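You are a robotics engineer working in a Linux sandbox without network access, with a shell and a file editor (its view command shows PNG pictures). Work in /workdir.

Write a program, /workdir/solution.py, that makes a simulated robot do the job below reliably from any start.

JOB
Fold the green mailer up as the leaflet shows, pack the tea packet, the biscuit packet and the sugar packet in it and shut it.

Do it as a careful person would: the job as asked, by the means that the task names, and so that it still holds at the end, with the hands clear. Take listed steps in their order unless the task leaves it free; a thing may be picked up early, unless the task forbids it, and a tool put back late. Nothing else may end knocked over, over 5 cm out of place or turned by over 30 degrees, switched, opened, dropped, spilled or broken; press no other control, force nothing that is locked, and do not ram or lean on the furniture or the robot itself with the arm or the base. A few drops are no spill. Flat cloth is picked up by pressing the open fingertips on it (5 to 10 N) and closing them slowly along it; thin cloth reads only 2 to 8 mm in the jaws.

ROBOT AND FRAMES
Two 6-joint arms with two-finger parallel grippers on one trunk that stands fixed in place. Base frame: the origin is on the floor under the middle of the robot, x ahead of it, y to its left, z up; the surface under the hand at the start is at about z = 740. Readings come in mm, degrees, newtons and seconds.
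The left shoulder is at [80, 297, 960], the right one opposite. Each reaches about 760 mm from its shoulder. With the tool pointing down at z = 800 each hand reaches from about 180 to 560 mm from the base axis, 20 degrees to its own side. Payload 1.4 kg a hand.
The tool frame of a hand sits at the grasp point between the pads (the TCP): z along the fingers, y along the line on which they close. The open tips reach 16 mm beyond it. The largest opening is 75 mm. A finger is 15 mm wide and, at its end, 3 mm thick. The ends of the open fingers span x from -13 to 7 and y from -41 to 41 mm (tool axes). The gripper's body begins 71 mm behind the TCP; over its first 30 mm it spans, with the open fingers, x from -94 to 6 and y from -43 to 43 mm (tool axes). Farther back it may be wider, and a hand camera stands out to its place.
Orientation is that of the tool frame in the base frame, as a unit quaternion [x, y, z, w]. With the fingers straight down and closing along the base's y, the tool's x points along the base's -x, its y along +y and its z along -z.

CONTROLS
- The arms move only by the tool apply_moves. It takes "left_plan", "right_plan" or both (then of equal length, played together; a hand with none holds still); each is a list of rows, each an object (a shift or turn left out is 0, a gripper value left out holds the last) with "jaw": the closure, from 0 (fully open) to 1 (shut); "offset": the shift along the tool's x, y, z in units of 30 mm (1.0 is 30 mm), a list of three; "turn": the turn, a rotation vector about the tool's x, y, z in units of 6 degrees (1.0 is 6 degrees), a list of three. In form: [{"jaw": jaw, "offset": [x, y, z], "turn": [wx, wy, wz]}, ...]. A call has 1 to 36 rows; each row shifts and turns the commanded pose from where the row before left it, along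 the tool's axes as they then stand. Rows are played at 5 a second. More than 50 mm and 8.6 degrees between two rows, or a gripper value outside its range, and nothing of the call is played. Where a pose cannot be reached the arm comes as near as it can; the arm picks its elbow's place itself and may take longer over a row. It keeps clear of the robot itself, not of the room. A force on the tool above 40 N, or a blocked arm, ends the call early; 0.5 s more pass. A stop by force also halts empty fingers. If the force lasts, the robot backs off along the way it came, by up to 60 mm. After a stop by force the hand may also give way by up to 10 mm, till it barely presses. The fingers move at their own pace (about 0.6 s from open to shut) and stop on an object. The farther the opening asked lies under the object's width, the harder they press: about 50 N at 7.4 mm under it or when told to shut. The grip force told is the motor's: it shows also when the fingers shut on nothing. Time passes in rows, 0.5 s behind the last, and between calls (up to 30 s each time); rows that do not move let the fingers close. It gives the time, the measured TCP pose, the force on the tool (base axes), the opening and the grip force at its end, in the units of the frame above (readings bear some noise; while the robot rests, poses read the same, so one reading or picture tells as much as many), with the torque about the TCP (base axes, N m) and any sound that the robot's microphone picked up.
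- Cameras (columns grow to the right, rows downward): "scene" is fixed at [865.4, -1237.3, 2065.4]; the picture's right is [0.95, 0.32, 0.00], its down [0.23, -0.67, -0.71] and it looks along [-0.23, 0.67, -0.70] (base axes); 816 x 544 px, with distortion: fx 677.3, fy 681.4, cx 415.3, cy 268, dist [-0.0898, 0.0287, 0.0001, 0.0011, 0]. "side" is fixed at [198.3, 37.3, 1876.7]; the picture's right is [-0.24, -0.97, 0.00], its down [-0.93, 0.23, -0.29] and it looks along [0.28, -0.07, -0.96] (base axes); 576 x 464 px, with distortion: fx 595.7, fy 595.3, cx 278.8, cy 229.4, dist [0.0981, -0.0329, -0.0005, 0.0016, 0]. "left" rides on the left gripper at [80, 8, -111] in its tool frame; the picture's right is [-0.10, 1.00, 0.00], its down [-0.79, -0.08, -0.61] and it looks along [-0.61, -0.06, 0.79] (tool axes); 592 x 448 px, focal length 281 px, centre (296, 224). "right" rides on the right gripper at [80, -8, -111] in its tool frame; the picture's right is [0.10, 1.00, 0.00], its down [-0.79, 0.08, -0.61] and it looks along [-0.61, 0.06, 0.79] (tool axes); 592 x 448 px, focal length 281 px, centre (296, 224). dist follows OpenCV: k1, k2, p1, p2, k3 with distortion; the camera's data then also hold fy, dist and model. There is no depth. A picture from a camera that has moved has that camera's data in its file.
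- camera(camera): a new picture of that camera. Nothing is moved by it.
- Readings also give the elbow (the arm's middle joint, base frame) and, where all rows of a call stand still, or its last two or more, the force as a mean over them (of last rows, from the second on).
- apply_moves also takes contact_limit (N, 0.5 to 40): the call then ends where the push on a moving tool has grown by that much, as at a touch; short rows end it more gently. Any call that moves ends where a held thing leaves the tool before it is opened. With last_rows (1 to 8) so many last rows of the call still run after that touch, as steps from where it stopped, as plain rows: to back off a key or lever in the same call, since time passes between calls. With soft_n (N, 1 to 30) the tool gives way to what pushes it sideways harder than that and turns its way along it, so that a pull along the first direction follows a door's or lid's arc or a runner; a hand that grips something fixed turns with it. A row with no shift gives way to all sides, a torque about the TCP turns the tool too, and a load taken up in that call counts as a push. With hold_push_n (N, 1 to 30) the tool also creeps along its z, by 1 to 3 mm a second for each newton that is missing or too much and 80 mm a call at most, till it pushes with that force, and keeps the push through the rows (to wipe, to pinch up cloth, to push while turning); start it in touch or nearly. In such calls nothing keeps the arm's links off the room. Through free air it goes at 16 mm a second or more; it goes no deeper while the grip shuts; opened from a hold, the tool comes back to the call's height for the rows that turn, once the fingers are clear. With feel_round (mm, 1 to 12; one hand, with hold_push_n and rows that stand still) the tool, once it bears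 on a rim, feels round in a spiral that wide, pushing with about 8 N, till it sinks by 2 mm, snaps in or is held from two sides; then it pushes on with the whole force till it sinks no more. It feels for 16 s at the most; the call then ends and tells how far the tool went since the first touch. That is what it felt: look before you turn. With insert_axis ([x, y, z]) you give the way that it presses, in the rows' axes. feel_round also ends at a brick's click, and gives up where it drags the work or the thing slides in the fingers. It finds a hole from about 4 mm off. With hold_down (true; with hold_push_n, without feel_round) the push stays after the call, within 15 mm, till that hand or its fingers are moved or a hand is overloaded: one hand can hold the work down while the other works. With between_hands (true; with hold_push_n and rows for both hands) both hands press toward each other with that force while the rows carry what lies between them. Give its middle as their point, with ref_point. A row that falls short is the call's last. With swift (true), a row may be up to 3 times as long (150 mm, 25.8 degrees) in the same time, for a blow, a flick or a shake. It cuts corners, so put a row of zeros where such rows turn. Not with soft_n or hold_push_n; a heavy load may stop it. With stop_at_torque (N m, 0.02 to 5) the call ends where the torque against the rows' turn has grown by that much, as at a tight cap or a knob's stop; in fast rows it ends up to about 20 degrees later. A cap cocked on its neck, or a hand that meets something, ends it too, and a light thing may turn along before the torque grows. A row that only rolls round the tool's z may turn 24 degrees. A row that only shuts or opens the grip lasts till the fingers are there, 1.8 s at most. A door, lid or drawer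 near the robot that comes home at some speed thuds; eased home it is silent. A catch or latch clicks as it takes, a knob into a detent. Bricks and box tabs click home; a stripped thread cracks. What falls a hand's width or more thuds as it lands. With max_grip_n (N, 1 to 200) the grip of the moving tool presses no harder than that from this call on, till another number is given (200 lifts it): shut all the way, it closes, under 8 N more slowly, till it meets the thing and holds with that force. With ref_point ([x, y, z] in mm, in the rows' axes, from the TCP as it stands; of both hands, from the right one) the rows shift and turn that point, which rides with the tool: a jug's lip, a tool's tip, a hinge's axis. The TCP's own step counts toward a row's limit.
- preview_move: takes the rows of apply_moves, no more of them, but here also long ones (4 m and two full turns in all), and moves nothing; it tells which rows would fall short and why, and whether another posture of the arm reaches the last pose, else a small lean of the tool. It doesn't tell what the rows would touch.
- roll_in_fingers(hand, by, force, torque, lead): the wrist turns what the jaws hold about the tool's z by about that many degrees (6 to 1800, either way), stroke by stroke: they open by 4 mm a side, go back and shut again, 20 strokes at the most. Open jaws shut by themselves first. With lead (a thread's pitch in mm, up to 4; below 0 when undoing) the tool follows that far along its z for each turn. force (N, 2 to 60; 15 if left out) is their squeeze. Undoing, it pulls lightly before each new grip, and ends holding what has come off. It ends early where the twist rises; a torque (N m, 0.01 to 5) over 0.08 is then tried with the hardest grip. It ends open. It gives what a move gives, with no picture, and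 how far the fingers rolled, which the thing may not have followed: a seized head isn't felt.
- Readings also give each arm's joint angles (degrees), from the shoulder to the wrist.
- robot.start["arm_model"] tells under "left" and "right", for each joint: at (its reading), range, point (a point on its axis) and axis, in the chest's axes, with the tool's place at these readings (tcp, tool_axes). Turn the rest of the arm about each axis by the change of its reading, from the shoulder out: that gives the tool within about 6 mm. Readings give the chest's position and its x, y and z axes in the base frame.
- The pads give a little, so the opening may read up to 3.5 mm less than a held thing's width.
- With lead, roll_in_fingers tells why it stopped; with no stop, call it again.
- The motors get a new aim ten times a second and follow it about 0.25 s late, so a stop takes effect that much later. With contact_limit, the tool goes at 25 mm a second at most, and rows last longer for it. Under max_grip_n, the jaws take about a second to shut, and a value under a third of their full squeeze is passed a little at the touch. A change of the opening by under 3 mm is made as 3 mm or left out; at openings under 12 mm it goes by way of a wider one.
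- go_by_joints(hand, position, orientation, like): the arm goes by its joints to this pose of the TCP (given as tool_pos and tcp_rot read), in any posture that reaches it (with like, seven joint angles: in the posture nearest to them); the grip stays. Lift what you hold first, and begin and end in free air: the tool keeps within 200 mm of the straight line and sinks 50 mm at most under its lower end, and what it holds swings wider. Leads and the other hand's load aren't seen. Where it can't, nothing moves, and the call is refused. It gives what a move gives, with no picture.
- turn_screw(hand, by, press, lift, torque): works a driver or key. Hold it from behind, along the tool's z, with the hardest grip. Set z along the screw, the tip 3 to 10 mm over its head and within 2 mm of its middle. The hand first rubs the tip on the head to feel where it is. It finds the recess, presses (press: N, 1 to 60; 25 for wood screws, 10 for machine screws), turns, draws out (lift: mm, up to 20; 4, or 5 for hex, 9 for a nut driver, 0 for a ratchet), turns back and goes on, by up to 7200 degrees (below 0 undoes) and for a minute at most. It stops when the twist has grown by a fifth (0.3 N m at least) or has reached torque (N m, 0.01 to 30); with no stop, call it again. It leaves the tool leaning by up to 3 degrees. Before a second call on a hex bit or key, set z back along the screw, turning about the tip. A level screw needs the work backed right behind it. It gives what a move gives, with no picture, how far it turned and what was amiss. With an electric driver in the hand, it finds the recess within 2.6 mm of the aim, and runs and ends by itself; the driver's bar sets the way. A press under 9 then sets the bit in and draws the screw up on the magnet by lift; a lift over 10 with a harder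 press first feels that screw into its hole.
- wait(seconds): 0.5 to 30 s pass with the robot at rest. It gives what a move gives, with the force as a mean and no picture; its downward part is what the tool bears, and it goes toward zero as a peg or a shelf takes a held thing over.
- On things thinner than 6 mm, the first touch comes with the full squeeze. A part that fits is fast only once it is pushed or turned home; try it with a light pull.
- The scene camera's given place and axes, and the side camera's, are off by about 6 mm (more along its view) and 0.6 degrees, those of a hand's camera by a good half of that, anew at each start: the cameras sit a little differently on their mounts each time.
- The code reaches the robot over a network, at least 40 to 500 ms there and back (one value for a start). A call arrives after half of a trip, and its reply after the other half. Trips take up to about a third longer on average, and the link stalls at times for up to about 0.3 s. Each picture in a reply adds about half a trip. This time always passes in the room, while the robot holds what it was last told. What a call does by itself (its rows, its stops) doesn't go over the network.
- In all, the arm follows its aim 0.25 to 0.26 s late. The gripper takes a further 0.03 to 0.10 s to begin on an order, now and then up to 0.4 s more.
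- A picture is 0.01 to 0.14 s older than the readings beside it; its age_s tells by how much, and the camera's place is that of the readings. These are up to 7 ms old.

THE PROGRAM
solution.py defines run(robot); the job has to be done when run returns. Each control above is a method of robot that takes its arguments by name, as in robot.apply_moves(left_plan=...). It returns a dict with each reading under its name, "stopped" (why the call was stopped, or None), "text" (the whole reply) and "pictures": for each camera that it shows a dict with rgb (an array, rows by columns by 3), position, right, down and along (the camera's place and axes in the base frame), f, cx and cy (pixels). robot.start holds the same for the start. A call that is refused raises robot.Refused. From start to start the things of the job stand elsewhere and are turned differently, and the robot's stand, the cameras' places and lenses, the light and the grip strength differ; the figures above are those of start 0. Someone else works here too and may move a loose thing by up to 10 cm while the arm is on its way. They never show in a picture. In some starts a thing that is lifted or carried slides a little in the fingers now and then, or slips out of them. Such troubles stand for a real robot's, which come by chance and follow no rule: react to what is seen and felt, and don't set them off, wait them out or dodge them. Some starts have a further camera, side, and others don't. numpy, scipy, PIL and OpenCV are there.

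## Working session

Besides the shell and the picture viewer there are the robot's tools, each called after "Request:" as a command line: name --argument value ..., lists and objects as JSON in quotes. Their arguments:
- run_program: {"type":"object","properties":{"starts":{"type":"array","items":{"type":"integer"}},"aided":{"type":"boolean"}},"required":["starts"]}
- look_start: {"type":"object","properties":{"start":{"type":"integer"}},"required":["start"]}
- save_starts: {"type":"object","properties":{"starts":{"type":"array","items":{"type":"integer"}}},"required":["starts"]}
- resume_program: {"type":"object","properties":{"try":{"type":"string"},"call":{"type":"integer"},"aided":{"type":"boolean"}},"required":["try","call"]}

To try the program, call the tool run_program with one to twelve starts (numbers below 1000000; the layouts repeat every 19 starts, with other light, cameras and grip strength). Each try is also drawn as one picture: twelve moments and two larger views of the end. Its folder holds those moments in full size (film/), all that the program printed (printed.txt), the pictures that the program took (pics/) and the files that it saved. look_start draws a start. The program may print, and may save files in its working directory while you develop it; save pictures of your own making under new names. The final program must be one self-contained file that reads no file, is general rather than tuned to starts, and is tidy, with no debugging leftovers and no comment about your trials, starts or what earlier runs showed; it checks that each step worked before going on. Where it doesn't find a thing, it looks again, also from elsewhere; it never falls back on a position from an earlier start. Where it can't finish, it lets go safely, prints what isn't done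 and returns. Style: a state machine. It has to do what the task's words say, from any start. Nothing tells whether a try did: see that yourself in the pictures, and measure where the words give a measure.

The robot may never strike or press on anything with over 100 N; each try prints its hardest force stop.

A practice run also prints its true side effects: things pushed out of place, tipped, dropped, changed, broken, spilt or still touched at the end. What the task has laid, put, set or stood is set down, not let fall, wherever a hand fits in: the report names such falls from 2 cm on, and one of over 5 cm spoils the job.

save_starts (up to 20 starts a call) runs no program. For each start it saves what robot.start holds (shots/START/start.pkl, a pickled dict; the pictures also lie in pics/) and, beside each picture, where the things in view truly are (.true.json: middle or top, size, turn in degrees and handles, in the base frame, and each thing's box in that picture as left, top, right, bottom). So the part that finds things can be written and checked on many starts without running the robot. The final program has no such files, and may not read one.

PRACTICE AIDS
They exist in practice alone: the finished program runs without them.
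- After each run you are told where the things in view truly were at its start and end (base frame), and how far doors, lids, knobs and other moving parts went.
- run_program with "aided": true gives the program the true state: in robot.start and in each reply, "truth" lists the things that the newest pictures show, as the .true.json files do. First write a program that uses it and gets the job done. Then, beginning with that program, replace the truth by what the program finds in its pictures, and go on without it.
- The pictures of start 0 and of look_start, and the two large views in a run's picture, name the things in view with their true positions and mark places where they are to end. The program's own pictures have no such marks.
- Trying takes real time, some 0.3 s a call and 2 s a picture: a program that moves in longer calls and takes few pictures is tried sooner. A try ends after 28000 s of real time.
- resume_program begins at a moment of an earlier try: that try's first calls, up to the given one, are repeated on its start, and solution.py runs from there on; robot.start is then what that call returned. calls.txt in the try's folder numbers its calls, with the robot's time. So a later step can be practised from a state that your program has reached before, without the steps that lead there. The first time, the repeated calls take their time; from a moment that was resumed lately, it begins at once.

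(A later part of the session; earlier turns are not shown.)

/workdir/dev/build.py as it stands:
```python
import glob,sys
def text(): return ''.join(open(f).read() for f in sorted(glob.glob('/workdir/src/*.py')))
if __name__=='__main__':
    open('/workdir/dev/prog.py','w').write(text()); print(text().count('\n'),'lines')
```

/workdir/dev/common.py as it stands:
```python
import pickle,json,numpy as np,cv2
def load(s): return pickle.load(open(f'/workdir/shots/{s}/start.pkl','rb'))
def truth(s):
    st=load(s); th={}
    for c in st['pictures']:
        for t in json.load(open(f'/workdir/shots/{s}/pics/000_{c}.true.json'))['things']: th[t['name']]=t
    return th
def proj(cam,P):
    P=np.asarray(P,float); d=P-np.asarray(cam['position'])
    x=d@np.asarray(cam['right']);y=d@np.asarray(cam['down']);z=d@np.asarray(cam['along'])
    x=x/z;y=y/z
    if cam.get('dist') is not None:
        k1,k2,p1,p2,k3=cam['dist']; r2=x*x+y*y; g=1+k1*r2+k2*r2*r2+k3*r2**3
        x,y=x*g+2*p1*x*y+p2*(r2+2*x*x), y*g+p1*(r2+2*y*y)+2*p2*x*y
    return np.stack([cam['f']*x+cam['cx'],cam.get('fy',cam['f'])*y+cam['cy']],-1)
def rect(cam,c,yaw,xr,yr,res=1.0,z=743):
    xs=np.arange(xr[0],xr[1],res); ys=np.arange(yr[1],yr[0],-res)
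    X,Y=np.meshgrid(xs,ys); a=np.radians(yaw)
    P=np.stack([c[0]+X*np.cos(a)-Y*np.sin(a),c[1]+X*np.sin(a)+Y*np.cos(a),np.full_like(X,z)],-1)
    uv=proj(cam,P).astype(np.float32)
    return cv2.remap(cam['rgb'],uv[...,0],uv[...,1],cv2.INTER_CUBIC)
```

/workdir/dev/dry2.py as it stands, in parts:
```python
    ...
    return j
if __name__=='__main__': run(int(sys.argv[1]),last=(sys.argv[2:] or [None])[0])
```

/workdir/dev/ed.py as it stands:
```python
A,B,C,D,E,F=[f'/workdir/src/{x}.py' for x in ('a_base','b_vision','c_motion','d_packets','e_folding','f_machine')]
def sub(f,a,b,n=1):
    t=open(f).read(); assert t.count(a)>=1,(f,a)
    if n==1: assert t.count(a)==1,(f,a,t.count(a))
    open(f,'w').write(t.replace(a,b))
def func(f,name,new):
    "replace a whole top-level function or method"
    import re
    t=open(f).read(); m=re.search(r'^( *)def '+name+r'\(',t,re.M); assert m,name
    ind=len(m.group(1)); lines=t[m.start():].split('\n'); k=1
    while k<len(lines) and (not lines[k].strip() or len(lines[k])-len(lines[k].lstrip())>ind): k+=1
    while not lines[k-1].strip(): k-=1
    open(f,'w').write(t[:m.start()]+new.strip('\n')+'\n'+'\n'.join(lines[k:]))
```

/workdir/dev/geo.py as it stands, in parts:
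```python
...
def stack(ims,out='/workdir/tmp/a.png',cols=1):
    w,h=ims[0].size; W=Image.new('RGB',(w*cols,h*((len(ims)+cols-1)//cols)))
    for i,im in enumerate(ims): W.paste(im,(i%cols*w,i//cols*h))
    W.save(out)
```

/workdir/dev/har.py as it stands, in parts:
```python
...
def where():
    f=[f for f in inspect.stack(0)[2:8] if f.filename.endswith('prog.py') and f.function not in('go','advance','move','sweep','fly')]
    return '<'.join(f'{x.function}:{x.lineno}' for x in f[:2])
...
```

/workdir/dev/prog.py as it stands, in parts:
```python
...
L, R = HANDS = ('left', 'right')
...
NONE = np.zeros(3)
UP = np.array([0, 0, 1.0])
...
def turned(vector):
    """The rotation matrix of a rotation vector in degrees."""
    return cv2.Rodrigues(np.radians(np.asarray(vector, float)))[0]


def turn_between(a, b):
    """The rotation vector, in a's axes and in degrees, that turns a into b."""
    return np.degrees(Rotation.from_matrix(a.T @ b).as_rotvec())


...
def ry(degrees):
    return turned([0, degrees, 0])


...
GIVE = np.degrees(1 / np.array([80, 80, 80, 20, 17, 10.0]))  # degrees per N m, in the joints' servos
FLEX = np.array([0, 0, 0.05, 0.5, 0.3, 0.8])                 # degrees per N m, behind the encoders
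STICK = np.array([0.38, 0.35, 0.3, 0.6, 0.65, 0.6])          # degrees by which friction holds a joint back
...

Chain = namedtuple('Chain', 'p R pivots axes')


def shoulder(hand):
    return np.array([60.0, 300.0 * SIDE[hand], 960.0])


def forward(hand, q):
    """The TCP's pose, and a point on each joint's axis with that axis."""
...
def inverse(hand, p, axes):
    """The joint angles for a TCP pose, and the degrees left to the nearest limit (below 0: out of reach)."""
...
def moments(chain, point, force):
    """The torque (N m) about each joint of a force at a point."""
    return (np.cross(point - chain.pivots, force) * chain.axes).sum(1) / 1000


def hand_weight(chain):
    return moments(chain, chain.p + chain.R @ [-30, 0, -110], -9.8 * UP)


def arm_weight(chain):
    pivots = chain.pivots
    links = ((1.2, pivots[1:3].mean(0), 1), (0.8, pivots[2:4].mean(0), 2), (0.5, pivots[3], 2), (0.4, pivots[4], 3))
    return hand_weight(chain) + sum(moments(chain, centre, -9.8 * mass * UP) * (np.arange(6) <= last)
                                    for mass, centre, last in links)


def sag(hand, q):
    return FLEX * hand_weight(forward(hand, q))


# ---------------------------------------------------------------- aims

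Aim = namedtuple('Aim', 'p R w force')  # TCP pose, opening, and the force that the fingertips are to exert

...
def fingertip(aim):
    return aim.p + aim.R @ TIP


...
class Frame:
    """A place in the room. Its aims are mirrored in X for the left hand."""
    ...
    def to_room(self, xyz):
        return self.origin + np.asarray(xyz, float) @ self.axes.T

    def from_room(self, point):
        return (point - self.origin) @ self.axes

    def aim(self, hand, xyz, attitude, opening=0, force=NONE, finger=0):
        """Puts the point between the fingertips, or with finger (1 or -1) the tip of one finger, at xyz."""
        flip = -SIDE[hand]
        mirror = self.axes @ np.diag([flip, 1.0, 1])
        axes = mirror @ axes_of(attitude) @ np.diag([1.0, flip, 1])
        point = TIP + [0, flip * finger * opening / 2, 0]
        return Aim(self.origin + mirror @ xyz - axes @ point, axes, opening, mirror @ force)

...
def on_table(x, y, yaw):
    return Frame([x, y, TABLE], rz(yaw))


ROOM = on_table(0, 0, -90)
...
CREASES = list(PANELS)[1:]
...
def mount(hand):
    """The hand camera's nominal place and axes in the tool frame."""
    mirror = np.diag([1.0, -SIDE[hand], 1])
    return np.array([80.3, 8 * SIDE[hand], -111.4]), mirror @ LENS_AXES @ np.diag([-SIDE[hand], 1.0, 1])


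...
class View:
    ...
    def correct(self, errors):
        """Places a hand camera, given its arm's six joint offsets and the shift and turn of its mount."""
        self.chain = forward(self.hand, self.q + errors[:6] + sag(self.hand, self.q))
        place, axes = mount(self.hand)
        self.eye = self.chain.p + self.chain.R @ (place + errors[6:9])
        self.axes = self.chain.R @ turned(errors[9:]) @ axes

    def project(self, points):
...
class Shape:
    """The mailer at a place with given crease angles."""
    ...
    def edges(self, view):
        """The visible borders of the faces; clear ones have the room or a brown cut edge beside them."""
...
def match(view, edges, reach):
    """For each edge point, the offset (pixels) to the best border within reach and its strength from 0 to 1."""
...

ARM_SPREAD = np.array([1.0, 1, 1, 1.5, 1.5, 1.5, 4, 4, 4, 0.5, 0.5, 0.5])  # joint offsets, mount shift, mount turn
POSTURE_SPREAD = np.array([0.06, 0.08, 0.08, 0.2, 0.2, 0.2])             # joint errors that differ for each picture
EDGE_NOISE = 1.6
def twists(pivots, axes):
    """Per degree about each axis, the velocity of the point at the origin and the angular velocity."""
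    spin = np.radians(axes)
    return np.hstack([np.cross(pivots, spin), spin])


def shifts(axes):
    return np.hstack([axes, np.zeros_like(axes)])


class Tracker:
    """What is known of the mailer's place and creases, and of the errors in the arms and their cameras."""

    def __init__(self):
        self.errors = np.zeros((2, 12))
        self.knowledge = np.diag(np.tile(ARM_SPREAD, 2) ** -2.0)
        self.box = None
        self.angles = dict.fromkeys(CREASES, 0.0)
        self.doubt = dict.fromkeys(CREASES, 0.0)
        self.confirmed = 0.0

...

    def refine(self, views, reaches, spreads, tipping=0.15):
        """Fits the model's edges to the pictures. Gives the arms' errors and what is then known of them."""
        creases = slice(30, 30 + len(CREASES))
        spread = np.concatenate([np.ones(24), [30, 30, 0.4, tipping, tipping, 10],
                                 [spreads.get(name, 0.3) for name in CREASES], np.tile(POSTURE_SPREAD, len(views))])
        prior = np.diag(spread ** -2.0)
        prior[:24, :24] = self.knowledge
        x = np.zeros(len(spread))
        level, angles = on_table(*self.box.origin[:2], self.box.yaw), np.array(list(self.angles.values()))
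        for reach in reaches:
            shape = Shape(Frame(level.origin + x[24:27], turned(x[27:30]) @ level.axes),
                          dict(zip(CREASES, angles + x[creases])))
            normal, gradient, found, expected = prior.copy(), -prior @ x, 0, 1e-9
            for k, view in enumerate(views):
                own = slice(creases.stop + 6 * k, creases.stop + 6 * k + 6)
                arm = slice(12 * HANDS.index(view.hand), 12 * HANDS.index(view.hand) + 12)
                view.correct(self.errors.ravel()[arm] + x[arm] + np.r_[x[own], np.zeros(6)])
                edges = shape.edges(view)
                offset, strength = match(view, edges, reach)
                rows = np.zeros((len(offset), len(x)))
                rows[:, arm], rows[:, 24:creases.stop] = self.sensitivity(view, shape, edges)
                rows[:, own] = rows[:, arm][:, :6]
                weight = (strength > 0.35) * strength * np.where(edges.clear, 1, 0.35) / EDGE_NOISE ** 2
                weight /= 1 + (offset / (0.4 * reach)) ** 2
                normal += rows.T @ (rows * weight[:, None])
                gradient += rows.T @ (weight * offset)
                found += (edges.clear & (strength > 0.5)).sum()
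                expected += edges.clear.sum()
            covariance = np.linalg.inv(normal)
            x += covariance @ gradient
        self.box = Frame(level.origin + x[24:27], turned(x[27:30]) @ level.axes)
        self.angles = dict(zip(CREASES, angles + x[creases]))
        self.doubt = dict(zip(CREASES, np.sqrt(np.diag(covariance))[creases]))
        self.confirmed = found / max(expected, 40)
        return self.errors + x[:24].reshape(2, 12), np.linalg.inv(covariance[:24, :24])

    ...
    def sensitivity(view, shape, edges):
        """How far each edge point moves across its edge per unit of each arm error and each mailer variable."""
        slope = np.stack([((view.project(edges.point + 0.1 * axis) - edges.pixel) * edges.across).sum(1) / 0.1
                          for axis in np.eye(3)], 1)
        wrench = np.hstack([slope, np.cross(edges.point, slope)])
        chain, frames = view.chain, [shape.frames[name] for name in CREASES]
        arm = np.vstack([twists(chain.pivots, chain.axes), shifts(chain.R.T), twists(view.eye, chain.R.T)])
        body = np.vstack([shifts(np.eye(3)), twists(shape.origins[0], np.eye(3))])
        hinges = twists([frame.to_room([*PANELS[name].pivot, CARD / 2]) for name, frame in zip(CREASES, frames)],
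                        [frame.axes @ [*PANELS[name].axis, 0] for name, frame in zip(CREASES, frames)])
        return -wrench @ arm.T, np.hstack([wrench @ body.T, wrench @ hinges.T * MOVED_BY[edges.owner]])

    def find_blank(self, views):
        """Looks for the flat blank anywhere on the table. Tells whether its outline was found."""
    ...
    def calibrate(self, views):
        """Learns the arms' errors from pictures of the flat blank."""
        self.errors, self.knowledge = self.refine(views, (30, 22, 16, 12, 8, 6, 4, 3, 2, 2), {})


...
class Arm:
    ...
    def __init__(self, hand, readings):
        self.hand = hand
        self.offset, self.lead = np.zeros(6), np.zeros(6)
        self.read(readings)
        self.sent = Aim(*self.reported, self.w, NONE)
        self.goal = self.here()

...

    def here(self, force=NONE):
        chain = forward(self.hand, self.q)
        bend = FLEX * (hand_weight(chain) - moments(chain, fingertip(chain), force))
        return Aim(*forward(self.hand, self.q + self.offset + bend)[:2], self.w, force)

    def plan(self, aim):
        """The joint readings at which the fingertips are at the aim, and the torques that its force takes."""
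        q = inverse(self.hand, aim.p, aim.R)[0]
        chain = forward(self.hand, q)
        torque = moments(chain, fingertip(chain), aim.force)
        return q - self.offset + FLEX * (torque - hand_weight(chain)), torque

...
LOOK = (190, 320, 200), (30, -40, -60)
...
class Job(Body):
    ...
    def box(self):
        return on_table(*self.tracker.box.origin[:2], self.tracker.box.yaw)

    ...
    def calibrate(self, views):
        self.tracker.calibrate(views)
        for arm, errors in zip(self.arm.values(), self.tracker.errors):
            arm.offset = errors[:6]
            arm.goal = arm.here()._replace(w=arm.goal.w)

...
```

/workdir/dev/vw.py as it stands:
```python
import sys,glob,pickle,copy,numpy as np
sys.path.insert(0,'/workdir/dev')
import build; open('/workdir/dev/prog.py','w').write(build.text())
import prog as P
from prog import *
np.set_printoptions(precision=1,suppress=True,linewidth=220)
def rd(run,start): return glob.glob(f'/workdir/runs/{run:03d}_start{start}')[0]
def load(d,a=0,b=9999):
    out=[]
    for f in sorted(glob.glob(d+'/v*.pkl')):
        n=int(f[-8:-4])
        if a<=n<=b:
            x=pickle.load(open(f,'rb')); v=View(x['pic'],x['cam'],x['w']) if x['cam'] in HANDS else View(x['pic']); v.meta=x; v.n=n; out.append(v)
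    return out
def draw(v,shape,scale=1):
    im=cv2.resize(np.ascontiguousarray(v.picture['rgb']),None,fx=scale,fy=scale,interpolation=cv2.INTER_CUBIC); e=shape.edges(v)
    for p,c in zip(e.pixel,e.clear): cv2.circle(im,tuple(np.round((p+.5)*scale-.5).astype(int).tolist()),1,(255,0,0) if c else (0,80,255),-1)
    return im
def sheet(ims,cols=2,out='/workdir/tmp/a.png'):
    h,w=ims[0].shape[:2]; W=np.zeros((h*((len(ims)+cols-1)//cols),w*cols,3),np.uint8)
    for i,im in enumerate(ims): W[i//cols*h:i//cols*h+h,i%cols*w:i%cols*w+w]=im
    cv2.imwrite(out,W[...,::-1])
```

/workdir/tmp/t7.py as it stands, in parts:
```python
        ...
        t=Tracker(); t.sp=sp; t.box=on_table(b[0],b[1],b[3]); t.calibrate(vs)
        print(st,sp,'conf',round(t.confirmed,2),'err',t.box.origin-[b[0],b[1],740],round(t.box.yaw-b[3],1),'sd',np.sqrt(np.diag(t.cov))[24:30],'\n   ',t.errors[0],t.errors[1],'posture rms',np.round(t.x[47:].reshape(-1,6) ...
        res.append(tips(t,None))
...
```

```bash
cd /workdir; sed -i 's/t.x\[47:\]/t.x[46:]/' tmp/t7.py; python3 tmp/t7.py; cat dev/calfit2.py | head -70
```

```text
16 30 conf 0.86 err [ 3.9  9.7 -0.1] 1.4 sd [0.8 1.2 0.4 0.1 0.1 0.1] 
    [-0.6  0.1 -0.4  0.7  2.1 -1.  -0.2  2.5  3.7 -0.2 -0.1  0. ] [ 1.9 -0.2 -0.1 -3.   0.7 -0.9 -0.8 -2.5  4.5  0.   0.1 -0. ] posture rms [0.04, 0.03, 0.03, 0.11, 0.21, 0.11]
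16 0.4 conf 0.86 err [ 0.6  0.5 -0.2] 0.5 sd [0.4 0.4 0.4 0.1 0.1 0.1] 
    [ 0.5  0.1 -0.8  0.9  2.  -0.7 -0.5  2.5  5.8 -0.2 -0.1 -0. ] [ 1.  -0.8  1.2 -3.3  0.8 -1.  -0.7 -2.3 -0.3 -0.1 -0.  -0. ] posture rms [0.04, 0.04, 0.06, 0.21, 0.2, 0.15]
[[ 1.  -1.2 -0.7  1.3 -0.3 -0.6  1.9 -0.5  1.3  1.1 -1.6 -0.5  1.3 -1.1 -1.5  0.9 -0.3 -0.9  1.7 -0.6 -1.6  1.9  0.  -0.7  2.6  0.5 -1.6]
 [-1.3 -1.9  1.1 -3.5 -1.4  1.4 -4.4 -4.6 -3.  -0.2 -2.2  0.9  0.1 -4.1  0.7 -2.9 -1.6  1.6 -0.2 -3.9  1.9 -4.2 -2.7  0.8 -2.  -3.6  3. ]]
5 30 conf 0.87 err [  1.5 -16.1  -0. ] -1.9 sd [0.8 1.2 0.4 0.1 0.1 0.1] 
    [ 2.1 -0.1 -0.3 -2.3 -0.6 -0.1 -2.1  2.1  0.3 -0.7 -0.5 -0.1] [-2.5  0.1  0.2  2.4 -0.7 -3.5 -0.6 -4.3  0.4 -0.  -0.3 -0.2] posture rms [0.04, 0.03, 0.03, 0.12, 0.16, 0.1]
5 0.4 conf 0.86 err [ 0.3 -0.9 -0.2] -0.5 sd [0.4 0.4 0.4 0.1 0.1 0.1] 
    [ 0.5 -0.7  1.3 -3.  -0.4 -0.3 -1.8  0.7 -4.9 -0.7 -0.6  0. ] [-0.9  0.9 -1.3  2.8 -0.9 -3.3 -0.9 -4.5  5.7  0.1 -0.2 -0.2] posture rms [0.04, 0.07, 0.08, 0.18, 0.17, 0.17]
[[-2.6  0.7  1.9 -2.1 -1.9  2.1 -5.8 -2.9 -4.8 -3.1  2.3  0.9 -4.7  1.4  2.2 -1.9 -1.5  2.3 -4.9  0.7  3.4 -3.6 -3.1  2.1 -5.4 -1.9  4.4]
 [-0.9  2.  -0.6  1.8  2.4 -0.8  2.   5.8  4.3 -2.2  2.2 -0.5 -2.   3.9 -0.9  1.5  1.9 -1.2 -1.4  4.1 -2.1  2.7  4.2 -0.3  1.2  4.9 -3.1]]
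3 30 conf 0.87 err [-11.1   4.2   0. ] 0.6 sd [0.8 1.1 0.4 0.1 0.1 0.1] 
    [-0.9  0.2  0.2  3.  -0.8 -0.3 -1.  -0.6  4.5  0.2 -0.3  0. ] [ 1.1 -0.2  0.4  0.4  0.3 -2.6 -2.8 -1.5  5.4  0.1  0.1 -0.2] posture rms [0.04, 0.04, 0.03, 0.13, 0.21, 0.07]
3 0.4 conf 0.86 err [-1.7  0.3  0.3] 0.2 sd [0.4 0.4 0.4 0.1 0.1 0.1] 
    [-0.8  0.5 -1.4  3.6 -0.7 -0.6 -0.4  0.7 10.4  0.2 -0.2  0. ] [ 0.3 -0.1  0.1  0.2  0.3 -2.9 -2.3 -1.9  7.1  0.1  0.1 -0.2] posture rms [0.06, 0.06, 0.06, 0.14, 0.32, 0.17]
[[ 2.   1.4 -2.8  0.3  3.5 -3.6  4.4  5.5  3.   2.4 -0.3 -1.6  5.  -0.3 -1.7  1.5  2.7 -3.6  4.8 -0.2 -3.3  1.6  4.2 -3.7  3.9  1.  -5.2]
 [ 2.2  1.3 -1.2  2.9  0.4 -1.7  3.8  2.2 -1.5  1.8  1.6 -1.7  0.7  2.6 -0.1  2.3  1.2 -1.4  0.3  1.8 -0.7  2.8  0.5 -1.1  0.2  0.3 -1.6]]
import sys,pickle; sys.path.insert(0,'/workdir/dev')
from lib import *
from scipy.optimize import least_squares
np.set_printoptions(precision=2)
D=pickle.load(open('/workdir/tmp/cal.pkl','rb'))
def grav(h,q):
    def U(q):
        p,R,pts,B=fk(h,q,True); return 9.81e-3*(1.5*(pts[0][2]+pts[1][2])/2+1.0*(pts[1][2]+pts[2][2])/2+.45*pts[3][2]+1.0*(p+R@[-30,0,-110])[2])
    return -np.array([(U(q+np.eye(6)[j]*1e-3)-U(q))/np.radians(1e-3) for j in range(6)])
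for key,L in D.items():
    h=key[1]
    for d in L:
        d['q']=q6(d['r'],h); d['g']=grav(h,d['q']); p0,R0=pose(d['r'],h); d['loc']=(R0.T@(d['cam'][0]-p0),R0.T@d['cam'][1])
    for name,m in (('cam',[1]*12+[0]*12),('flex',[1]*18+[0]*6),('lash',[1]*24)):
        m=np.array(m,bool); sig=np.r_[[2]*6,[5]*3,[1]*3,[2]*6,[1]*6]
        def res(y):
            x=np.zeros(24); x[m]=y; o=[]
            for d in L:
                p,R=fk(h,d['q']+x[:6]+x[12:18]*d['g']+x[18:]*np.tanh(d['g']/.1)); pc=p+R@(d['loc'][0]+x[6:9]); Rc=R@rotv(np.radians(x[9:12]))@d['loc'][1]
                tp=Rc.T@(p+R@[0,0,16]-pc)
                o+=list(pc+Rc@tp-d['true'][0]-d['true'][1]@tp)+list(rv(Rc,d['true'][1])*200)
            return np.r_[o,y/sig[m]*.5]
        s=least_squares(res,np.zeros(m.sum()),loss='soft_l1',f_scale=1.5); x=np.zeros(24); x[m]=s.x
        print(key,name,'rms',np.sqrt(np.mean(s.fun[:6*len(L)].reshape(-1,6)**2,0)),'dq',x[:6],'cam',x[6:12],'flex',x[12:18] if m[12] else '',x[18:] if m[18] else '')
    print(np.array([d['g'] for d in L]).min(0),np.array([d['g'] for d in L]).max(0))
```

```bash
cd /workdir; cat > dev/cal3.py <<'EOF'
import sys; sys.path.insert(0,'/workdir/dev')
from vw import *
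def measure(vs,box):
    "per view: camera pose in the box frame with sqrt information"
    t=Tracker(); t.box=box; t.calibrate(vs); out=[]; shape=Shape(t.box,t.angles); bx=t.box
    for v in vs:
        for reach in (4,3,2,2):
            e=shape.edges(v); off,st=match(v,e,reach); w=(st>.35)*st*np.where(e.clear,1,.35)/(1+(off/(.4*reach))**2)/EDGE_NOISE**2
            slope=np.stack([((v.project(e.point+.1*a)-e.pixel)*e.across).sum(1)/.1 for a in np.eye(3)],1)
            J=-np.hstack([slope,np.cross(e.point,slope)])@np.vstack([shifts(v.axes.T),twists(v.eye,v.axes.T)]).T
            H=J.T@(J*w[:,None]); d=np.linalg.solve(H+np.eye(6)*1e-2,J.T@(w*off))
            v.eye=v.eye+v.axes@d[:3]; v.axes=v.axes@turned(d[3:])
        out.append(dict(hand=v.hand,q=v.q,eye=bx.from_room(v.eye),axes=bx.axes.T@v.axes,H=H,n=v.n,rms=np.sqrt((w*off**2).sum()/w.sum())))
    return out
if __name__=='__main__':
    D={}
    for st,a in ((16,38),(5,99),(3,58)):
        vs=load(rd(69,st),a); b=vs[-1].meta['box']; D[st]=(b,measure(vs,on_table(b[0],b[1],b[3]))); print(st,[round(m['rms'],2) for m in D[st][1]])
    pickle.dump(D,open('/workdir/tmp/cal3.pkl','wb'))
EOF
python3 dev/cal3.py; cat > tmp/t8.py <<'EOF'
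import sys; sys.path.insert(0,'/workdir/dev')
from vw import *
D=pickle.load(open('/workdir/tmp/cal3.pkl','rb'))
def fit(ms,b,sig,noise=(.06,.08,.08,.2,.2,.2)):
    h=ms[0]['hand']; box=on_table(b[0],b[1],b[3]); m=sig>0; Ws=[]
    for d in ms:
        c=forward(h,d['q']); pl,ax=mount(h); eye=c.p+c.R@pl; A=c.R@ax
        J=np.hstack([np.radians(np.cross(c.axes,eye-c.pivots))@A,c.axes@A]).T
        C=np.linalg.inv(d['H']+1e-3*np.eye(6))+J@np.diag(np.array(noise)**2)@J.T; Ws.append(np.linalg.cholesky(np.linalg.inv(C)).T)
    def res(y):
        x=np.zeros(len(sig)); x[m]=y*sig[m]; o=[]
        for d,W in zip(ms,Ws):
            c0=forward(h,d['q']); g=hand_weight(c0)
            c=forward(h,d['q']+x[:6]+(FLEX+x[18:24])*g+x[24:30]*np.tanh(g/.08)); pl,ax=mount(h); T=turned(x[15:18])
            eye=T@(c.p+c.R@(pl+x[6:9])-shoulder(h))+shoulder(h)+x[12:15]; A=T@c.R@turned(x[9:12])@ax
            o.append(W@np.r_[A.T@(box.to_room(d['eye'])-eye),turn_between(A,box.axes@d['axes'])])
        return np.r_[np.concatenate(o),y]
    s=least_squares(res,np.zeros(m.sum())); x=np.zeros(len(sig)); x[m]=s.x*sig[m]; n=6*len(ms)
    return x,(s.fun[:n]**2).sum(),(s.fun[n:]**2).sum()
base=[2,2,2,2,2,2,4,4,4,.5,.5,.5]
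for st,(b,M) in D.items():
    for h in HANDS:
        ms=[m for m in M if m['hand']==h]
        for name,sig in (('joints',base+[0]*18),('shift',base+[10]*3+[0]*15),('tilt',base+[10]*3+[1,1,0]+[0]*12),('flex',base+[10]*3+[0]*3+[0,1,1,1,1,1]+[0]*6)):
            x,c,p=fit(ms,b,np.array(sig,float)); print(st,h[0],f'{name:6s} chi {c:5.1f} prior {p:4.1f}',x[:6],x[6:12],x[12:15],x[15:17] if name=='tilt' else x[18:24] if name=='flex' else '')
EOF
python3 tmp/t8.py
```

```text
16 [np.float64(0.28), np.float64(0.22), np.float64(0.28), np.float64(0.23), np.float64(0.29), np.float64(0.26), np.float64(0.32), np.float64(0.31), np.float64(0.45), np.float64(0.29), np.float64(0.31), np.float64(0.27), np.float64(0.29), np.float64(0.32), np.float64(0.18), np.float64(0.29)]
5 [np.float64(0.31), np.float64(0.22), np.float64(0.28), np.float64(0.26), np.float64(0.31), np.float64(0.25), np.float64(0.36), np.float64(0.33), np.float64(0.34), np.float64(0.33), np.float64(0.31), np.float64(0.3), np.float64(0.29), np.float64(0.35), np.float64(0.25), np.float64(0.22)]
3 [np.float64(0.33), np.float64(0.22), np.float64(0.3), np.float64(0.22), np.float64(0.32), np.float64(0.23), np.float64(0.35), np.float64(0.27), np.float64(0.43), np.float64(0.28), np.float64(0.33), np.float64(0.26), np.float64(0.32), np.float64(0.32), np.float64(0.28), np.float64(0.23)]
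16 l joints chi  48.7 prior  3.7 [ 0.8  0.1 -0.6  0.5  2.1 -1. ] [ 0.2  2.1  4.8 -0.3 -0.1 -0. ] [0. 0. 0.] 
16 l shift  chi  37.2 prior  2.8 [ 0.7 -0.1 -0.2  0.5  2.  -1.1] [ 0.   1.9  2.7 -0.3 -0.2  0. ] [ 1.9 -1.9 -0.9] 
16 l tilt   chi  25.7 prior  3.5 [ 0.7  0.6 -0.3  0.5  2.  -1. ] [-0.2  1.9  2.6 -0.3 -0.2 -0. ] [ 2.  -1.6 -2. ] [-0.1 -0.8]
16 l flex   chi  25.0 prior  4.2 [ 0.7 -0.9 -0.4  0.9  2.2 -1.1] [-0.4  1.9  1.6 -0.3 -0.2  0. ] [ 2.9 -2.3 -3.4] [ 0.   0.2  0.1 -0.3 -0.9  0.3]
16 r joints chi 217.4 prior  7.2 [ 1.  -1.6  2.4 -4.2  0.7 -0.7] [-0.3 -1.9 -0.4 -0.  -0.1  0. ] [0. 0. 0.] 
16 r shift  chi  31.4 prior  6.9 [ 0.1 -0.3  0.5 -3.6  0.8 -1.2] [-0.  -2.5  3.5 -0.1  0.   0. ] [-12.7   3.2   2. ] 
16 r tilt   chi  27.4 prior  6.5 [ 0.2 -0.1  0.4 -3.5  0.6 -1.1] [-0.  -2.5  3.5 -0.  -0.   0. ] [-12.6   2.5   0.9] [-0.2 -0.4]
16 r flex   chi  26.6 prior  6.3 [ 0.1 -1.   0.4 -3.3  0.8 -1.3] [-0.2 -2.5  2.8 -0.1  0.   0. ] [-12.1   3.7   0.7] [ 0.   0.1  0.1 -0.3 -0.3  0.1]
5 l joints chi 226.8 prior 11.4 [ 0.3 -0.9  1.9 -3.4 -0.6 -0.1] [-1.8  0.4 -6.6 -0.9 -0.6 -0. ] [0. 0. 0.] 
5 l shift  chi  25.1 prior  6.4 [ 0.1 -0.1 -0.3 -2.4 -0.6 -0.2] [-1.8  1.9  0.3 -0.8 -0.5 -0.1] [-10.4   3.6   0.5] 
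5 l tilt   chi  22.7 prior  6.6 [ 0.2  0.1 -0.2 -2.4 -0.8 -0.1] [-1.8  1.9  0.2 -0.8 -0.5 -0.1] [-10.2   4.    0.1] [ 0.1 -0.3]
5 l flex   chi  20.6 prior  6.3 [ 0.2 -0.8 -0.4 -2.1 -0.6 -0.2] [-2.   1.9 -0.2 -0.8 -0.5 -0.1] [-9.6  3.4 -1.1] [ 0.   0.2  0.1 -0.1 -0.1  0.2]
5 r joints chi 187.2 prior 10.2 [-0.5  1.1 -1.9  3.2 -0.7 -3.5] [-1.1 -3.7  5.7  0.  -0.1 -0.1] [0. 0. 0.] 
5 r shift  chi  35.3 prior  8.2 [-0.7 -0.1  0.6  2.2 -0.7 -3.8] [-0.4 -3.8 -0.4 -0.1 -0.3 -0.1] [10.7  6.1 -0.2] 
5 r tilt   chi  33.1 prior  8.1 [-0.7 -0.1  0.5  2.4 -1.  -3.7] [-0.4 -3.9 -0.4 -0.  -0.3 -0.1] [10.8  5.5 -0.9] [-0.3 -0.2]
5 r flex   chi  32.4 prior  8.6 [-0.8 -0.2  0.1  2.4 -0.7 -3.9] [-0.5 -3.9 -0.6 -0.  -0.3 -0.1] [10.8  6.3 -0.3] [ 0.   0.   0.2 -0.3 -0.   0. ]
3 l joints chi 299.9 prior 14.7 [-0.9  1.  -2.   3.9 -0.9 -0.9] [-0.5  0.9 11.7  0.3 -0.2  0. ] [0. 0. 0.] 
3 l shift  chi  38.9 prior  5.8 [-0.4 -0.1  0.1  3.1 -0.8 -0.4] [-0.8 -0.8  4.1  0.1 -0.3  0.1] [12.3 -1.3 -2.4] 
3 l tilt   chi  26.0 prior  6.7 [-0.3  0.5  0.1  3.1 -0.9 -0.2] [-1.  -0.9  3.9  0.1 -0.3  0. ] [12.6 -0.8 -3.4] [ 0.  -0.9]
3 l flex   chi  28.3 prior  7.4 [-0.3 -0.8  0.   3.5 -0.6 -0.4] [-1.3 -0.8  3.2  0.1 -0.3  0. ] [13.  -1.5 -4.5] [ 0.   0.1  0.  -0.3 -0.9  0.2]
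3 r joints chi  78.5 prior  6.9 [ 0.2  0.2 -0.5  0.6  0.4 -2.9] [-2.8 -1.4  7.9  0.1  0.1 -0.1] [0. 0. 0.] 
3 r shift  chi  41.0 prior  4.8 [ 0.3 -0.5  0.7  0.2  0.3 -2.9] [-2.6 -1.3  4.9  0.1  0.1 -0.1] [ 6.   1.4 -0.5] 
3 r tilt   chi  28.5 prior  5.2 [ 0.4  0.2  0.5  0.4  0.1 -2.6] [-2.6 -1.3  4.9  0.1  0.  -0.1] [ 6.2  0.6 -2.2] [-0.1 -0.9]
3 r flex   chi  30.8 prior  5.4 [ 0.4 -0.9  0.   0.5  0.5 -2.9] [-2.8 -1.3  4.2  0.1  0.1 -0.1] [ 6.3  1.6 -1.7] [ 0.   0.1  0.2 -0.4 -0.7  0.1]
```

```bash
cd /workdir; cat > tmp/t9.py <<'EOF'
import sys; sys.path.insert(0,'/workdir/dev')
from vw import *
import common
np.set_printoptions(precision=2)
D=pickle.load(open('/workdir/tmp/cal3.pkl','rb'))
arms=[(st,h,b,[m for m in M if m['hand']==h]) for st,(b,M) in D.items() for h in HANDS]
noise=np.array((.06,.08,.08,.2,.2,.2))*float(sys.argv[1])
for st,h,b,ms in arms:
    for d in ms:
        c=forward(h,d['q']); pl,ax=mount(h); eye=c.p+c.R@pl; A=c.R@ax
        J=np.hstack([np.radians(np.cross(c.axes,eye-c.pivots))@A,c.axes@A]).T
        d['W']=np.linalg.cholesky(np.linalg.inv(np.linalg.inv(d['H']+1e-3*np.eye(6))+J@np.diag(noise**2)@J.T)).T; d['g']=arm_weight(c); d['gh']=hand_weight(c)
sig=np.array([2,2,2,2,2,2,4,4,4,.5,.5,.5,10,10,10.])
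def go(cs_,label):
    cs_=np.array(cs_,float); m=cs_>0; n=len(arms)
    def one(k,x,z):
        st,h,b,ms=arms[k]; box=on_table(b[0],b[1],b[3]); o=[]; pl,ax=mount(h)
        P.UPPER_ARM,P.FOREARM,P.WRIST=264+z[12],252.3+z[13],73.9+z[14]
        for d in ms:
            c=forward(h,d['q']+x[:6]+FLEX*d['gh']+z[:6]*d['g']+z[6:12]*np.tanh(d['g']/.08)); T=ry(z[15])
            eye=T@(c.p+c.R@(pl+x[6:9])-shoulder(h))+shoulder(h)+x[12:15]; A=T@c.R@turned(x[9:12])@ax
            o.append(d['W']@np.r_[A.T@(box.to_room(d['eye'])-eye),turn_between(A,box.axes@d['axes'])])
        return np.concatenate(o)
    def res(y):
        z=np.zeros(len(cs_)); z[m]=y[15*n:]*cs_[m]
        return np.r_[np.concatenate([one(k,y[15*k:15*k+15]*sig,z) for k in range(n)]),y]
    N=15*n+m.sum(); rows=[6*len(a[3]) for a in arms]; S=np.zeros((sum(rows)+N,N)); r0=0
    for k,r in enumerate(rows): S[r0:r0+r,15*k:15*k+15]=1; S[r0:r0+r,15*n:]=1; r0+=r
    S[r0:]=np.eye(N)
    s=least_squares(res,np.zeros(N),jac_sparsity=S,tr_options=dict(atol=1e-10,btol=1e-10,maxiter=2000),max_nfev=12); z=np.zeros(len(cs_)); z[m]=s.x[15*n:]*cs_[m]
    Jm=s.jac.toarray(); sd=np.zeros(len(cs_)); sd[m]=np.sqrt(np.diag(np.linalg.inv(Jm.T@Jm)))[15*n:]*cs_[m]
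    print(label,'chi',round((s.fun[:r0]**2).sum()),'of',r0,'prior',round((s.fun[r0:]**2).sum()),'flex',z[:6],'lash',z[6:12],'len',z[12:],'\n    sd',sd[m])
    return s.x[:15*n].reshape(n,15)*sig,z
go([0]*16,'none')
X,z=go([0,1,1,1,1,1]+[0]*10,'flex')
go([0]*15+[1],'tilt')
go([0]*12+[3,3,3,0],'len')
go([0,1,1,1,1,1]+[0,0,0,.3,.3,.3]+[0]*4,'lash')
go([0,1,1,1,1,1]+[0]*6+[3,3,3,1],'all')
P.UPPER_ARM,P.FOREARM,P.WRIST=264,252.3,73.9
for (st,h,b,ms),x in zip(arms,X):
    q=np.delete(np.array(common.load(st)[h+'_joint angles']),2); c=forward(h,q); dq=x[:6]+FLEX*hand_weight(c)+z[:6]*arm_weight(c)
    a=ROOM.aim(h,(150,400,60),(0,0,0)); q2=inverse(h,a.p,a.R)[0]
    print(st,h[0],x[:6],x[12:],'err at start',forward(h,q+dq).p-c.p+x[12:],'at work',forward(h,q2+dq).p-a.p+x[12:])
EOF
time python3 tmp/t9.py 1
```

```text
none chi 209 of 288 prior 35 flex [0. 0. 0. 0. 0. 0.] lash [0. 0. 0. 0. 0. 0.] len [0. 0. 0. 0.] 
    sd []
flex chi 171 of 288 prior 36 flex [ 0.    0.04  0.07 -0.17 -0.57  0.42] lash [0. 0. 0. 0. 0. 0.] len [0. 0. 0. 0.] 
    sd [0.01 0.04 0.1  0.18 0.58]
tilt chi 174 of 288 prior 35 flex [0. 0. 0. 0. 0. 0.] lash [0. 0. 0. 0. 0. 0.] len [ 0.    0.    0.   -0.64] 
    sd [0.11]
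len chi 191 of 288 prior 35 flex [0. 0. 0. 0. 0. 0.] lash [0. 0. 0. 0. 0. 0.] len [-0.65 -2.59 -0.39  0.  ] 
    sd [0.38 0.65 0.58]
lash chi 166 of 288 prior 36 flex [ 0.    0.03  0.05 -0.26 -0.94  0.22] lash [0.   0.   0.   0.09 0.16 0.03] len [0. 0. 0. 0.] 
    sd [0.01 0.04 0.13 0.27 0.95 0.09 0.09 0.11]
all chi 137 of 288 prior 35 flex [ 0.    0.05  0.06 -0.04  0.01  0.05] lash [0. 0. 0. 0. 0. 0.] len [-1.4  -1.4   0.04 -0.64] 
    sd [0.01 0.04 0.11 0.24 0.6  0.41 0.75 0.68 0.14]
16 l [ 0.7  -0.6  -0.57  0.77  2.16 -1.09] [ 2.69 -2.28 -2.7 ] err at start [ 1.06  2.67 -1.08] at work [ 3.29 -0.19  1.48]
16 r [ 0.14 -0.78  0.17 -3.37  0.9  -1.25] [-12.15   3.74   0.63] err at start [-3.31 -4.73 -0.6 ] at work [-0.62  7.81  0.78]
5 l [ 0.16 -0.57 -0.62 -2.11 -0.52 -0.19] [-9.73  3.34 -1.25] err at start [-2.83 -3.31 -0.35] at work [-1.69 -4.25  0.02]
5 r [-0.75 -0.59  0.25  2.55 -0.6  -3.84] [11.19  6.58 -1.51] err at start [ 1.14 -5.58 -0.63] at work [ 2.48 -3.32 -1.6 ]
3 l [-0.35 -0.65 -0.24  3.39 -0.7  -0.39] [12.98 -1.55 -4.16] err at start [-1.84  2.17 -0.43] at work [ 0.37  6.   -1.51]
3 r [ 0.32 -0.91  0.32  0.45  0.46 -2.87] [ 6.52  1.9  -1.83] err at start [ 2.43 -3.72 -1.68] at work [ 3.87  0.07 -0.44]
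real	0m6.325s
user	0m6.818s
sys	0m0.059s
```

```bash
cd /workdir; grep -h "down 3\|down 24" runs/061*/printed.txt runs/06[0-2]*/printed.txt | cut -c1-150 | head -8; python3 - <<'EOF'
import sys; sys.path.insert(0,'/workdir/dev')
from ed import *
sub(A,"FLEX = np.array([0, 0, 0.05, 0.5, 0.3, 0.8])                 #","FLEX = np.array([0.04, 0.04, 0.11, 0.42, 0.2, 0.8])          #")
sub(A,'''def hand_weight(chain):
    return moments(chain, chain.p + chain.R @ [-30, 0, -110], -9.8 * UP)


def arm_weight(chain):
    pivots = chain.pivots
    links = ((1.2, pivots[1:3].mean(0), 1), (0.8, pivots[2:4].mean(0), 2), (0.5, pivots[3], 2), (0.4, pivots[4], 3))
    return hand_weight(chain) + sum(moments(chain, centre, -9.8 * mass * UP) * (np.arange(6) <= last)
                                    for mass, centre, last in links)


def sag(hand, q):
    return FLEX * hand_weight(forward(hand, q))
''','''def arm_weight(chain):
    """The torque (N m) of the links' weight about each joint."""
    pivots = chain.pivots
    centres = np.array([pivots[1:3].mean(0), pivots[2:4].mean(0), pivots[3], pivots[4], chain.p + chain.R @ [-30, 0, -110]])
    borne = np.array([1.2, 0.8, 0.5, 0.4, 1.0])[:, None] * (np.arange(6) <= np.array([1, 2, 2, 3, 5])[:, None])
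    return (borne * moments(chain, centres[:, None], -9.8 * UP)).sum(0)


def true_chain(hand, q, errors, force=NONE):
    """The arm as it truly stands at these readings, given its errors and the force that the fingertips exert."""
    chain = forward(hand, q)
    chain = forward(hand, q + errors[JOINTS] + FLEX * (arm_weight(chain) - moments(chain, fingertip(chain), force)))
    return chain._replace(p=chain.p + errors[BASE], pivots=chain.pivots + errors[BASE])
''')
sub(A,"chain.axes).sum(1) / 1000","chain.axes).sum(-1) / 1000")
sub(A,'''
Chain = namedtuple''','''JOINTS, BASE, LENS_SHIFT, LENS_TURN = slice(0, 6), slice(6, 9), slice(9, 12), slice(12, 15)  # an arm's errors
ARM_SPREAD = np.array([0.7, 1, 0.7, 2.2, 1.5, 2.2, 12, 12, 6, 4, 4, 4, 0.5, 0.5, 0.5])

Chain = namedtuple''')
sub(B,'''        """Places a hand camera, given its arm's six joint offsets and the shift and turn of its mount."""
        self.chain = forward(self.hand, self.q + errors[:6] + sag(self.hand, self.q))
''','''        """Places a hand camera, given the errors of its arm and its mount."""
        self.chain = true_chain(self.hand, self.q, errors)
''')
sub(B,"errors[6:9]","errors[LENS_SHIFT]"); sub(B,"errors[9:]","errors[LENS_TURN]")
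sub(B,'''ARM_SPREAD = np.array([1.0, 1, 1, 1.5, 1.5, 1.5, 4, 4, 4, 0.5, 0.5, 0.5])  # joint offsets, mount shift, mount turn
POSTURE_SPREAD = np.array([0.06, 0.08, 0.08, 0.2, 0.2, 0.2])             # joint errors''','''POSTURE_SPREAD = np.array([0.05, 0.06, 0.06, 0.17, 0.2, 0.17])  # joint errors''')
sub(B,'''class Tracker:''','''def first_knowledge(hand):
    """The inverse covariance of an arm's errors. They nearly cancel at the TCP in the middle of the working area."""
    chain = forward(hand, inverse(hand, *ROOM.aim(hand, (200, 370, 130), (0, 0, 0))[:2])[0])
    at_tcp = np.hstack([np.radians(np.cross(chain.axes, chain.p - chain.pivots)).T, np.eye(3), np.zeros((3, 6))])
    return np.diag(ARM_SPREAD ** -2.0) + at_tcp.T @ at_tcp / 4 ** 2


class Tracker:''')
sub(B,'''        self.errors = np.zeros((2, 12))
        self.knowledge = np.diag(np.tile(ARM_SPREAD, 2) ** -2.0)
''','''        self.errors = np.zeros((len(HANDS), len(ARM_SPREAD)))
        self.knowledge = block_diag(*map(first_knowledge, HANDS))
''')
sub(A,"from scipy.optimize","from scipy.linalg import block_diag\nfrom scipy.optimize")
func(B,'refine','''
    def refine(self, views, reaches, spreads, tipping=0.15):
        """Fits the model's edges to the pictures. Gives the arms' errors and what is then known of them."""
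        sizes = [len(ARM_SPREAD)] * 2 + [6, len(CREASES)] + [6] * len(views)
        left, right, body, creases, *postures = np.split(np.arange(sum(sizes)), np.cumsum(sizes)[:-1])
        spread = np.concatenate([[30, 30, 0.4, tipping, tipping, 10], [spreads.get(name, 0.3) for name in CREASES],
                                 np.tile(POSTURE_SPREAD, len(views))])
        prior, x = block_diag(self.knowledge, np.diag(spread ** -2.0)), np.zeros(sum(sizes))
        level, angles = on_table(*self.box.origin[:2], self.box.yaw), np.array(list(self.angles.values()))
        for reach in reaches:
            shape, normal, gradient, found, expected = Shape(self.box, self.angles), prior.copy(), -prior @ x, 0, 0
            for view, posture in zip(views, postures):
                arm = left if view.hand == L else right
                view.correct(self.errors.ravel()[arm] + x[arm] + np.r_[x[posture], np.zeros(9)])
                edges = shape.edges(view)
                offset, strength = match(view, edges, reach)
                rows = np.zeros((len(offset), len(x)))
                rows[:, np.r_[arm, body, creases]] = self.sensitivity(view, shape, edges)
                rows[:, posture] = rows[:, arm[JOINTS]]
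                weight = (strength > 0.35) * strength * np.where(edges.clear, 1, 0.35) / EDGE_NOISE ** 2
                weight /= 1 + (offset / (0.4 * reach)) ** 2
                normal += rows.T @ (rows * weight[:, None])
                gradient += rows.T @ (weight * offset)
                found += (edges.clear & (strength > 0.5)).sum()
                expected += edges.clear.sum()
            covariance = np.linalg.inv(normal)
            x += covariance @ gradient
            self.box = Frame(level.origin + x[body[:3]], turned(x[body[3:]]) @ level.axes)
            self.angles = dict(zip(CREASES, angles + x[creases]))
        self.doubt = dict(zip(CREASES, np.sqrt(np.diag(covariance))[creases]))
        self.confirmed = found / max(expected, 40)
        return self.errors + x[np.array([left, right])], np.linalg.inv(covariance[:body[0], :body[0]])
''')
sub(B,"twists(chain.pivots, chain.axes), shifts(chain.R.T), twists(view.eye, chain.R.T)])","twists(chain.pivots, chain.axes), shifts(np.eye(3)), shifts(chain.R.T),\n                         twists(view.eye, chain.R.T)])")
sub(B,"return -wrench @ arm.T, np.hstack([wrench @ body.T,","return np.hstack([-wrench @ arm.T, wrench @ body.T,")
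sub(C,"self.offset, self.lead = np.zeros(6), np.zeros(6)","self.errors, self.lead = np.zeros(len(ARM_SPREAD)), np.zeros(6)")
func(C,'here','''
    def here(self, force=NONE):
        return Aim(*true_chain(self.hand, self.q, self.errors, force)[:2], self.w, force)
''')
sub(C,"q = inverse(self.hand, aim.p, aim.R)[0]\n        chain = forward(self.hand, q)\n        torque","q = inverse(self.hand, aim.p - self.errors[BASE], aim.R)[0]\n        chain = forward(self.hand, q)\n        torque")
sub(C,"q - self.offset + FLEX * (torque - hand_weight(chain))","q - self.errors[JOINTS] + FLEX * (torque - arm_weight(chain))")
sub(C,"arm.offset = errors[:6]","arm.errors = errors")
EOF
cat > tmp/t7.py <<'EOF'
import sys; sys.path.insert(0,'/workdir/dev')
from vw import *
for st,a in ((16,41),(5,102),(3,61)):
    d=rd(69,st); t=Tracker(); vs=load(d,0,9); b=vs[-1].meta['box']; t.find_blank(vs); t.refine(vs,(30,22,16,12,8,6,4,3),{}); t.calibrate(vs)
    print(st,'conf',round(t.confirmed,2),'err',t.box.origin-[b[0],b[1],740],round(t.box.yaw-b[3],1),'\n   ',t.errors[0],t.errors[1])
    vs=load(d,a); b=vs[-1].meta['box']; t.box=on_table(b[0],b[1],b[3]); t.calibrate(vs)
    print(st,'conf',round(t.confirmed,2),'err',t.box.origin-[b[0],b[1],740],round(t.box.yaw-b[3],1),'\n   ',t.errors[0],t.errors[1])
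    # predicted fingertip accuracy relative to a box seen from LOOK
    Cv=np.linalg.inv(t.knowledge); print(np.sqrt(np.diag(Cv))[:15])
EOF
python3 tmp/t7.py
```

```text
263 down 32 r at[91.3 -1.6  2.8] e[  4.2 -11.7 -18.2] F[-0.6 -2.2 25.9] w9 | [403.0, -1.0, 742.0] -89.0 0 
264 down 36 r at[90.7 -1.9  2. ] e[  3.7 -11.9 -19. ] F[-0.5 -2.8 31.1] w9 | [403.0, -1.0, 742.0] -89.0 0 
265 down 36 r at[91.1 -1.6  2.4] e[  4.1 -11.7 -18.6] F[ 0.1 -1.7 30.3] w9 | [403.0, -1.0, 742.0] -89.0 0 
266 down 38 r at[90.6 -1.5  2.1] e[  3.6 -11.6 -18.9] F[ 0.1 -2.7 33. ] w9 | [403.0, -1.0, 742.0] -89.0 0 
237 down 30 l at[88.3  8.1 18.7] e[-4.5 11.3  4.7] F[ 0.1 -2.  32. ] w15 | [418.0, -9.0, 741.0] -96.0 0 
263 down 32 r at[91.3 -1.6  2.8] e[  4.2 -11.7 -18.2] F[-0.6 -2.2 25.9] w9 | [403.0, -1.0, 742.0] -89.0 0 
264 down 36 r at[90.7 -1.9  2. ] e[  3.7 -11.9 -19. ] F[-0.5 -2.8 31.1] w9 | [403.0, -1.0, 742.0] -89.0 0 
265 down 36 r at[91.1 -1.6  2.4] e[  4.1 -11.7 -18.6] F[ 0.1 -1.7 30.3] w9 | [403.0, -1.0, 742.0] -89.0 0 
16 conf 0.92 err [-4.1 -1.8 -0. ] -0.1 
    [-0.  -0.4 -0.1  0.4  1.6 -1.5 -1.8 -6.8 -0.4 -1.7  0.7 -0.1 -0.3 -0.5  0.1] [ -0.   -0.9  -0.1  -2.7   0.3  -1.5 -12.3  -1.4  -2.5  -0.6   1.4   0.9   0.   -0.4  -0.1]
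16 conf 0.86 err [-4.7 -2.7  0.3] 0.4 
    [ 0.3 -0.5 -0.5  0.7  2.  -1.1 -2.  -7.5 -1.  -0.4  2.3  1.6 -0.2 -0.1 -0. ] [  0.5  -0.6   0.1  -3.4   0.8  -1.2 -13.9  -1.3   2.7  -0.2  -2.7   2.6  -0.1  -0.    0. ]
[0.4 0.2 0.2 0.2 0.1 0.5 3.4 3.3 1.3 0.4 1.1 0.7 0.1 0.1 0.5]
5 conf 0.89 err [-2.6  2.9 -0. ] -0.3 
    [-0.  -0.8 -0.3 -2.1 -0.1  0.  -9.2  4.6 -0.3 -1.5 -0.2 -3.1 -0.2 -0.5  0. ] [-0.  -0.2  0.1  2.2 -0.6 -3.3  6.3  2.4 -0.  -2.3 -1.1 -0.9 -0.1 -0.4 -0.1]
5 conf 0.87 err [-3.9  2.3  0.2] 0.2 
    [ -0.   -0.6  -0.4  -2.4  -0.6  -0.1 -12.8   3.7   0.3  -1.9   1.8  -1.1  -0.7  -0.5  -0.1] [-0.5 -0.6  0.1  2.6 -0.7 -3.8  8.7  7.5 -1.2 -0.6 -4.  -1.  -0.1 -0.3 -0.1]
[0.4 0.2 0.2 0.2 0.1 0.5 3.4 3.4 1.3 0.4 1.1 0.7 0.1 0.1 0.5]
3 conf 0.93 err [-3.1 -3.3  0. ] -0.1 
    [ 0.  -0.4  0.1  2.7 -0.9 -0.5  9.7 -2.6 -1.9 -3.4 -1.3  0.9  0.1 -0.5  0. ] [-0.  -0.2 -0.   0.2  0.3 -2.7 -1.2  1.7 -0.5 -2.2 -1.1  2.   0.1 -0.2 -0.1]
3 conf 0.86 err [-6.1 -2.6  0.3] -0.3 
    [ 0.  -0.5 -0.2  3.3 -0.8 -0.3 10.2 -2.2 -2.1 -1.1 -0.8  3.1  0.2 -0.3  0. ] [-0.  -0.7  0.3  0.4  0.3 -2.9 -0.2  1.3  0.5 -2.7 -1.4  4.   0.1  0.  -0.1]
[0.4 0.2 0.2 0.2 0.1 0.5 3.4 3.3 1.3 0.4 1.1 0.7 0.1 0.1 0.5]
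```

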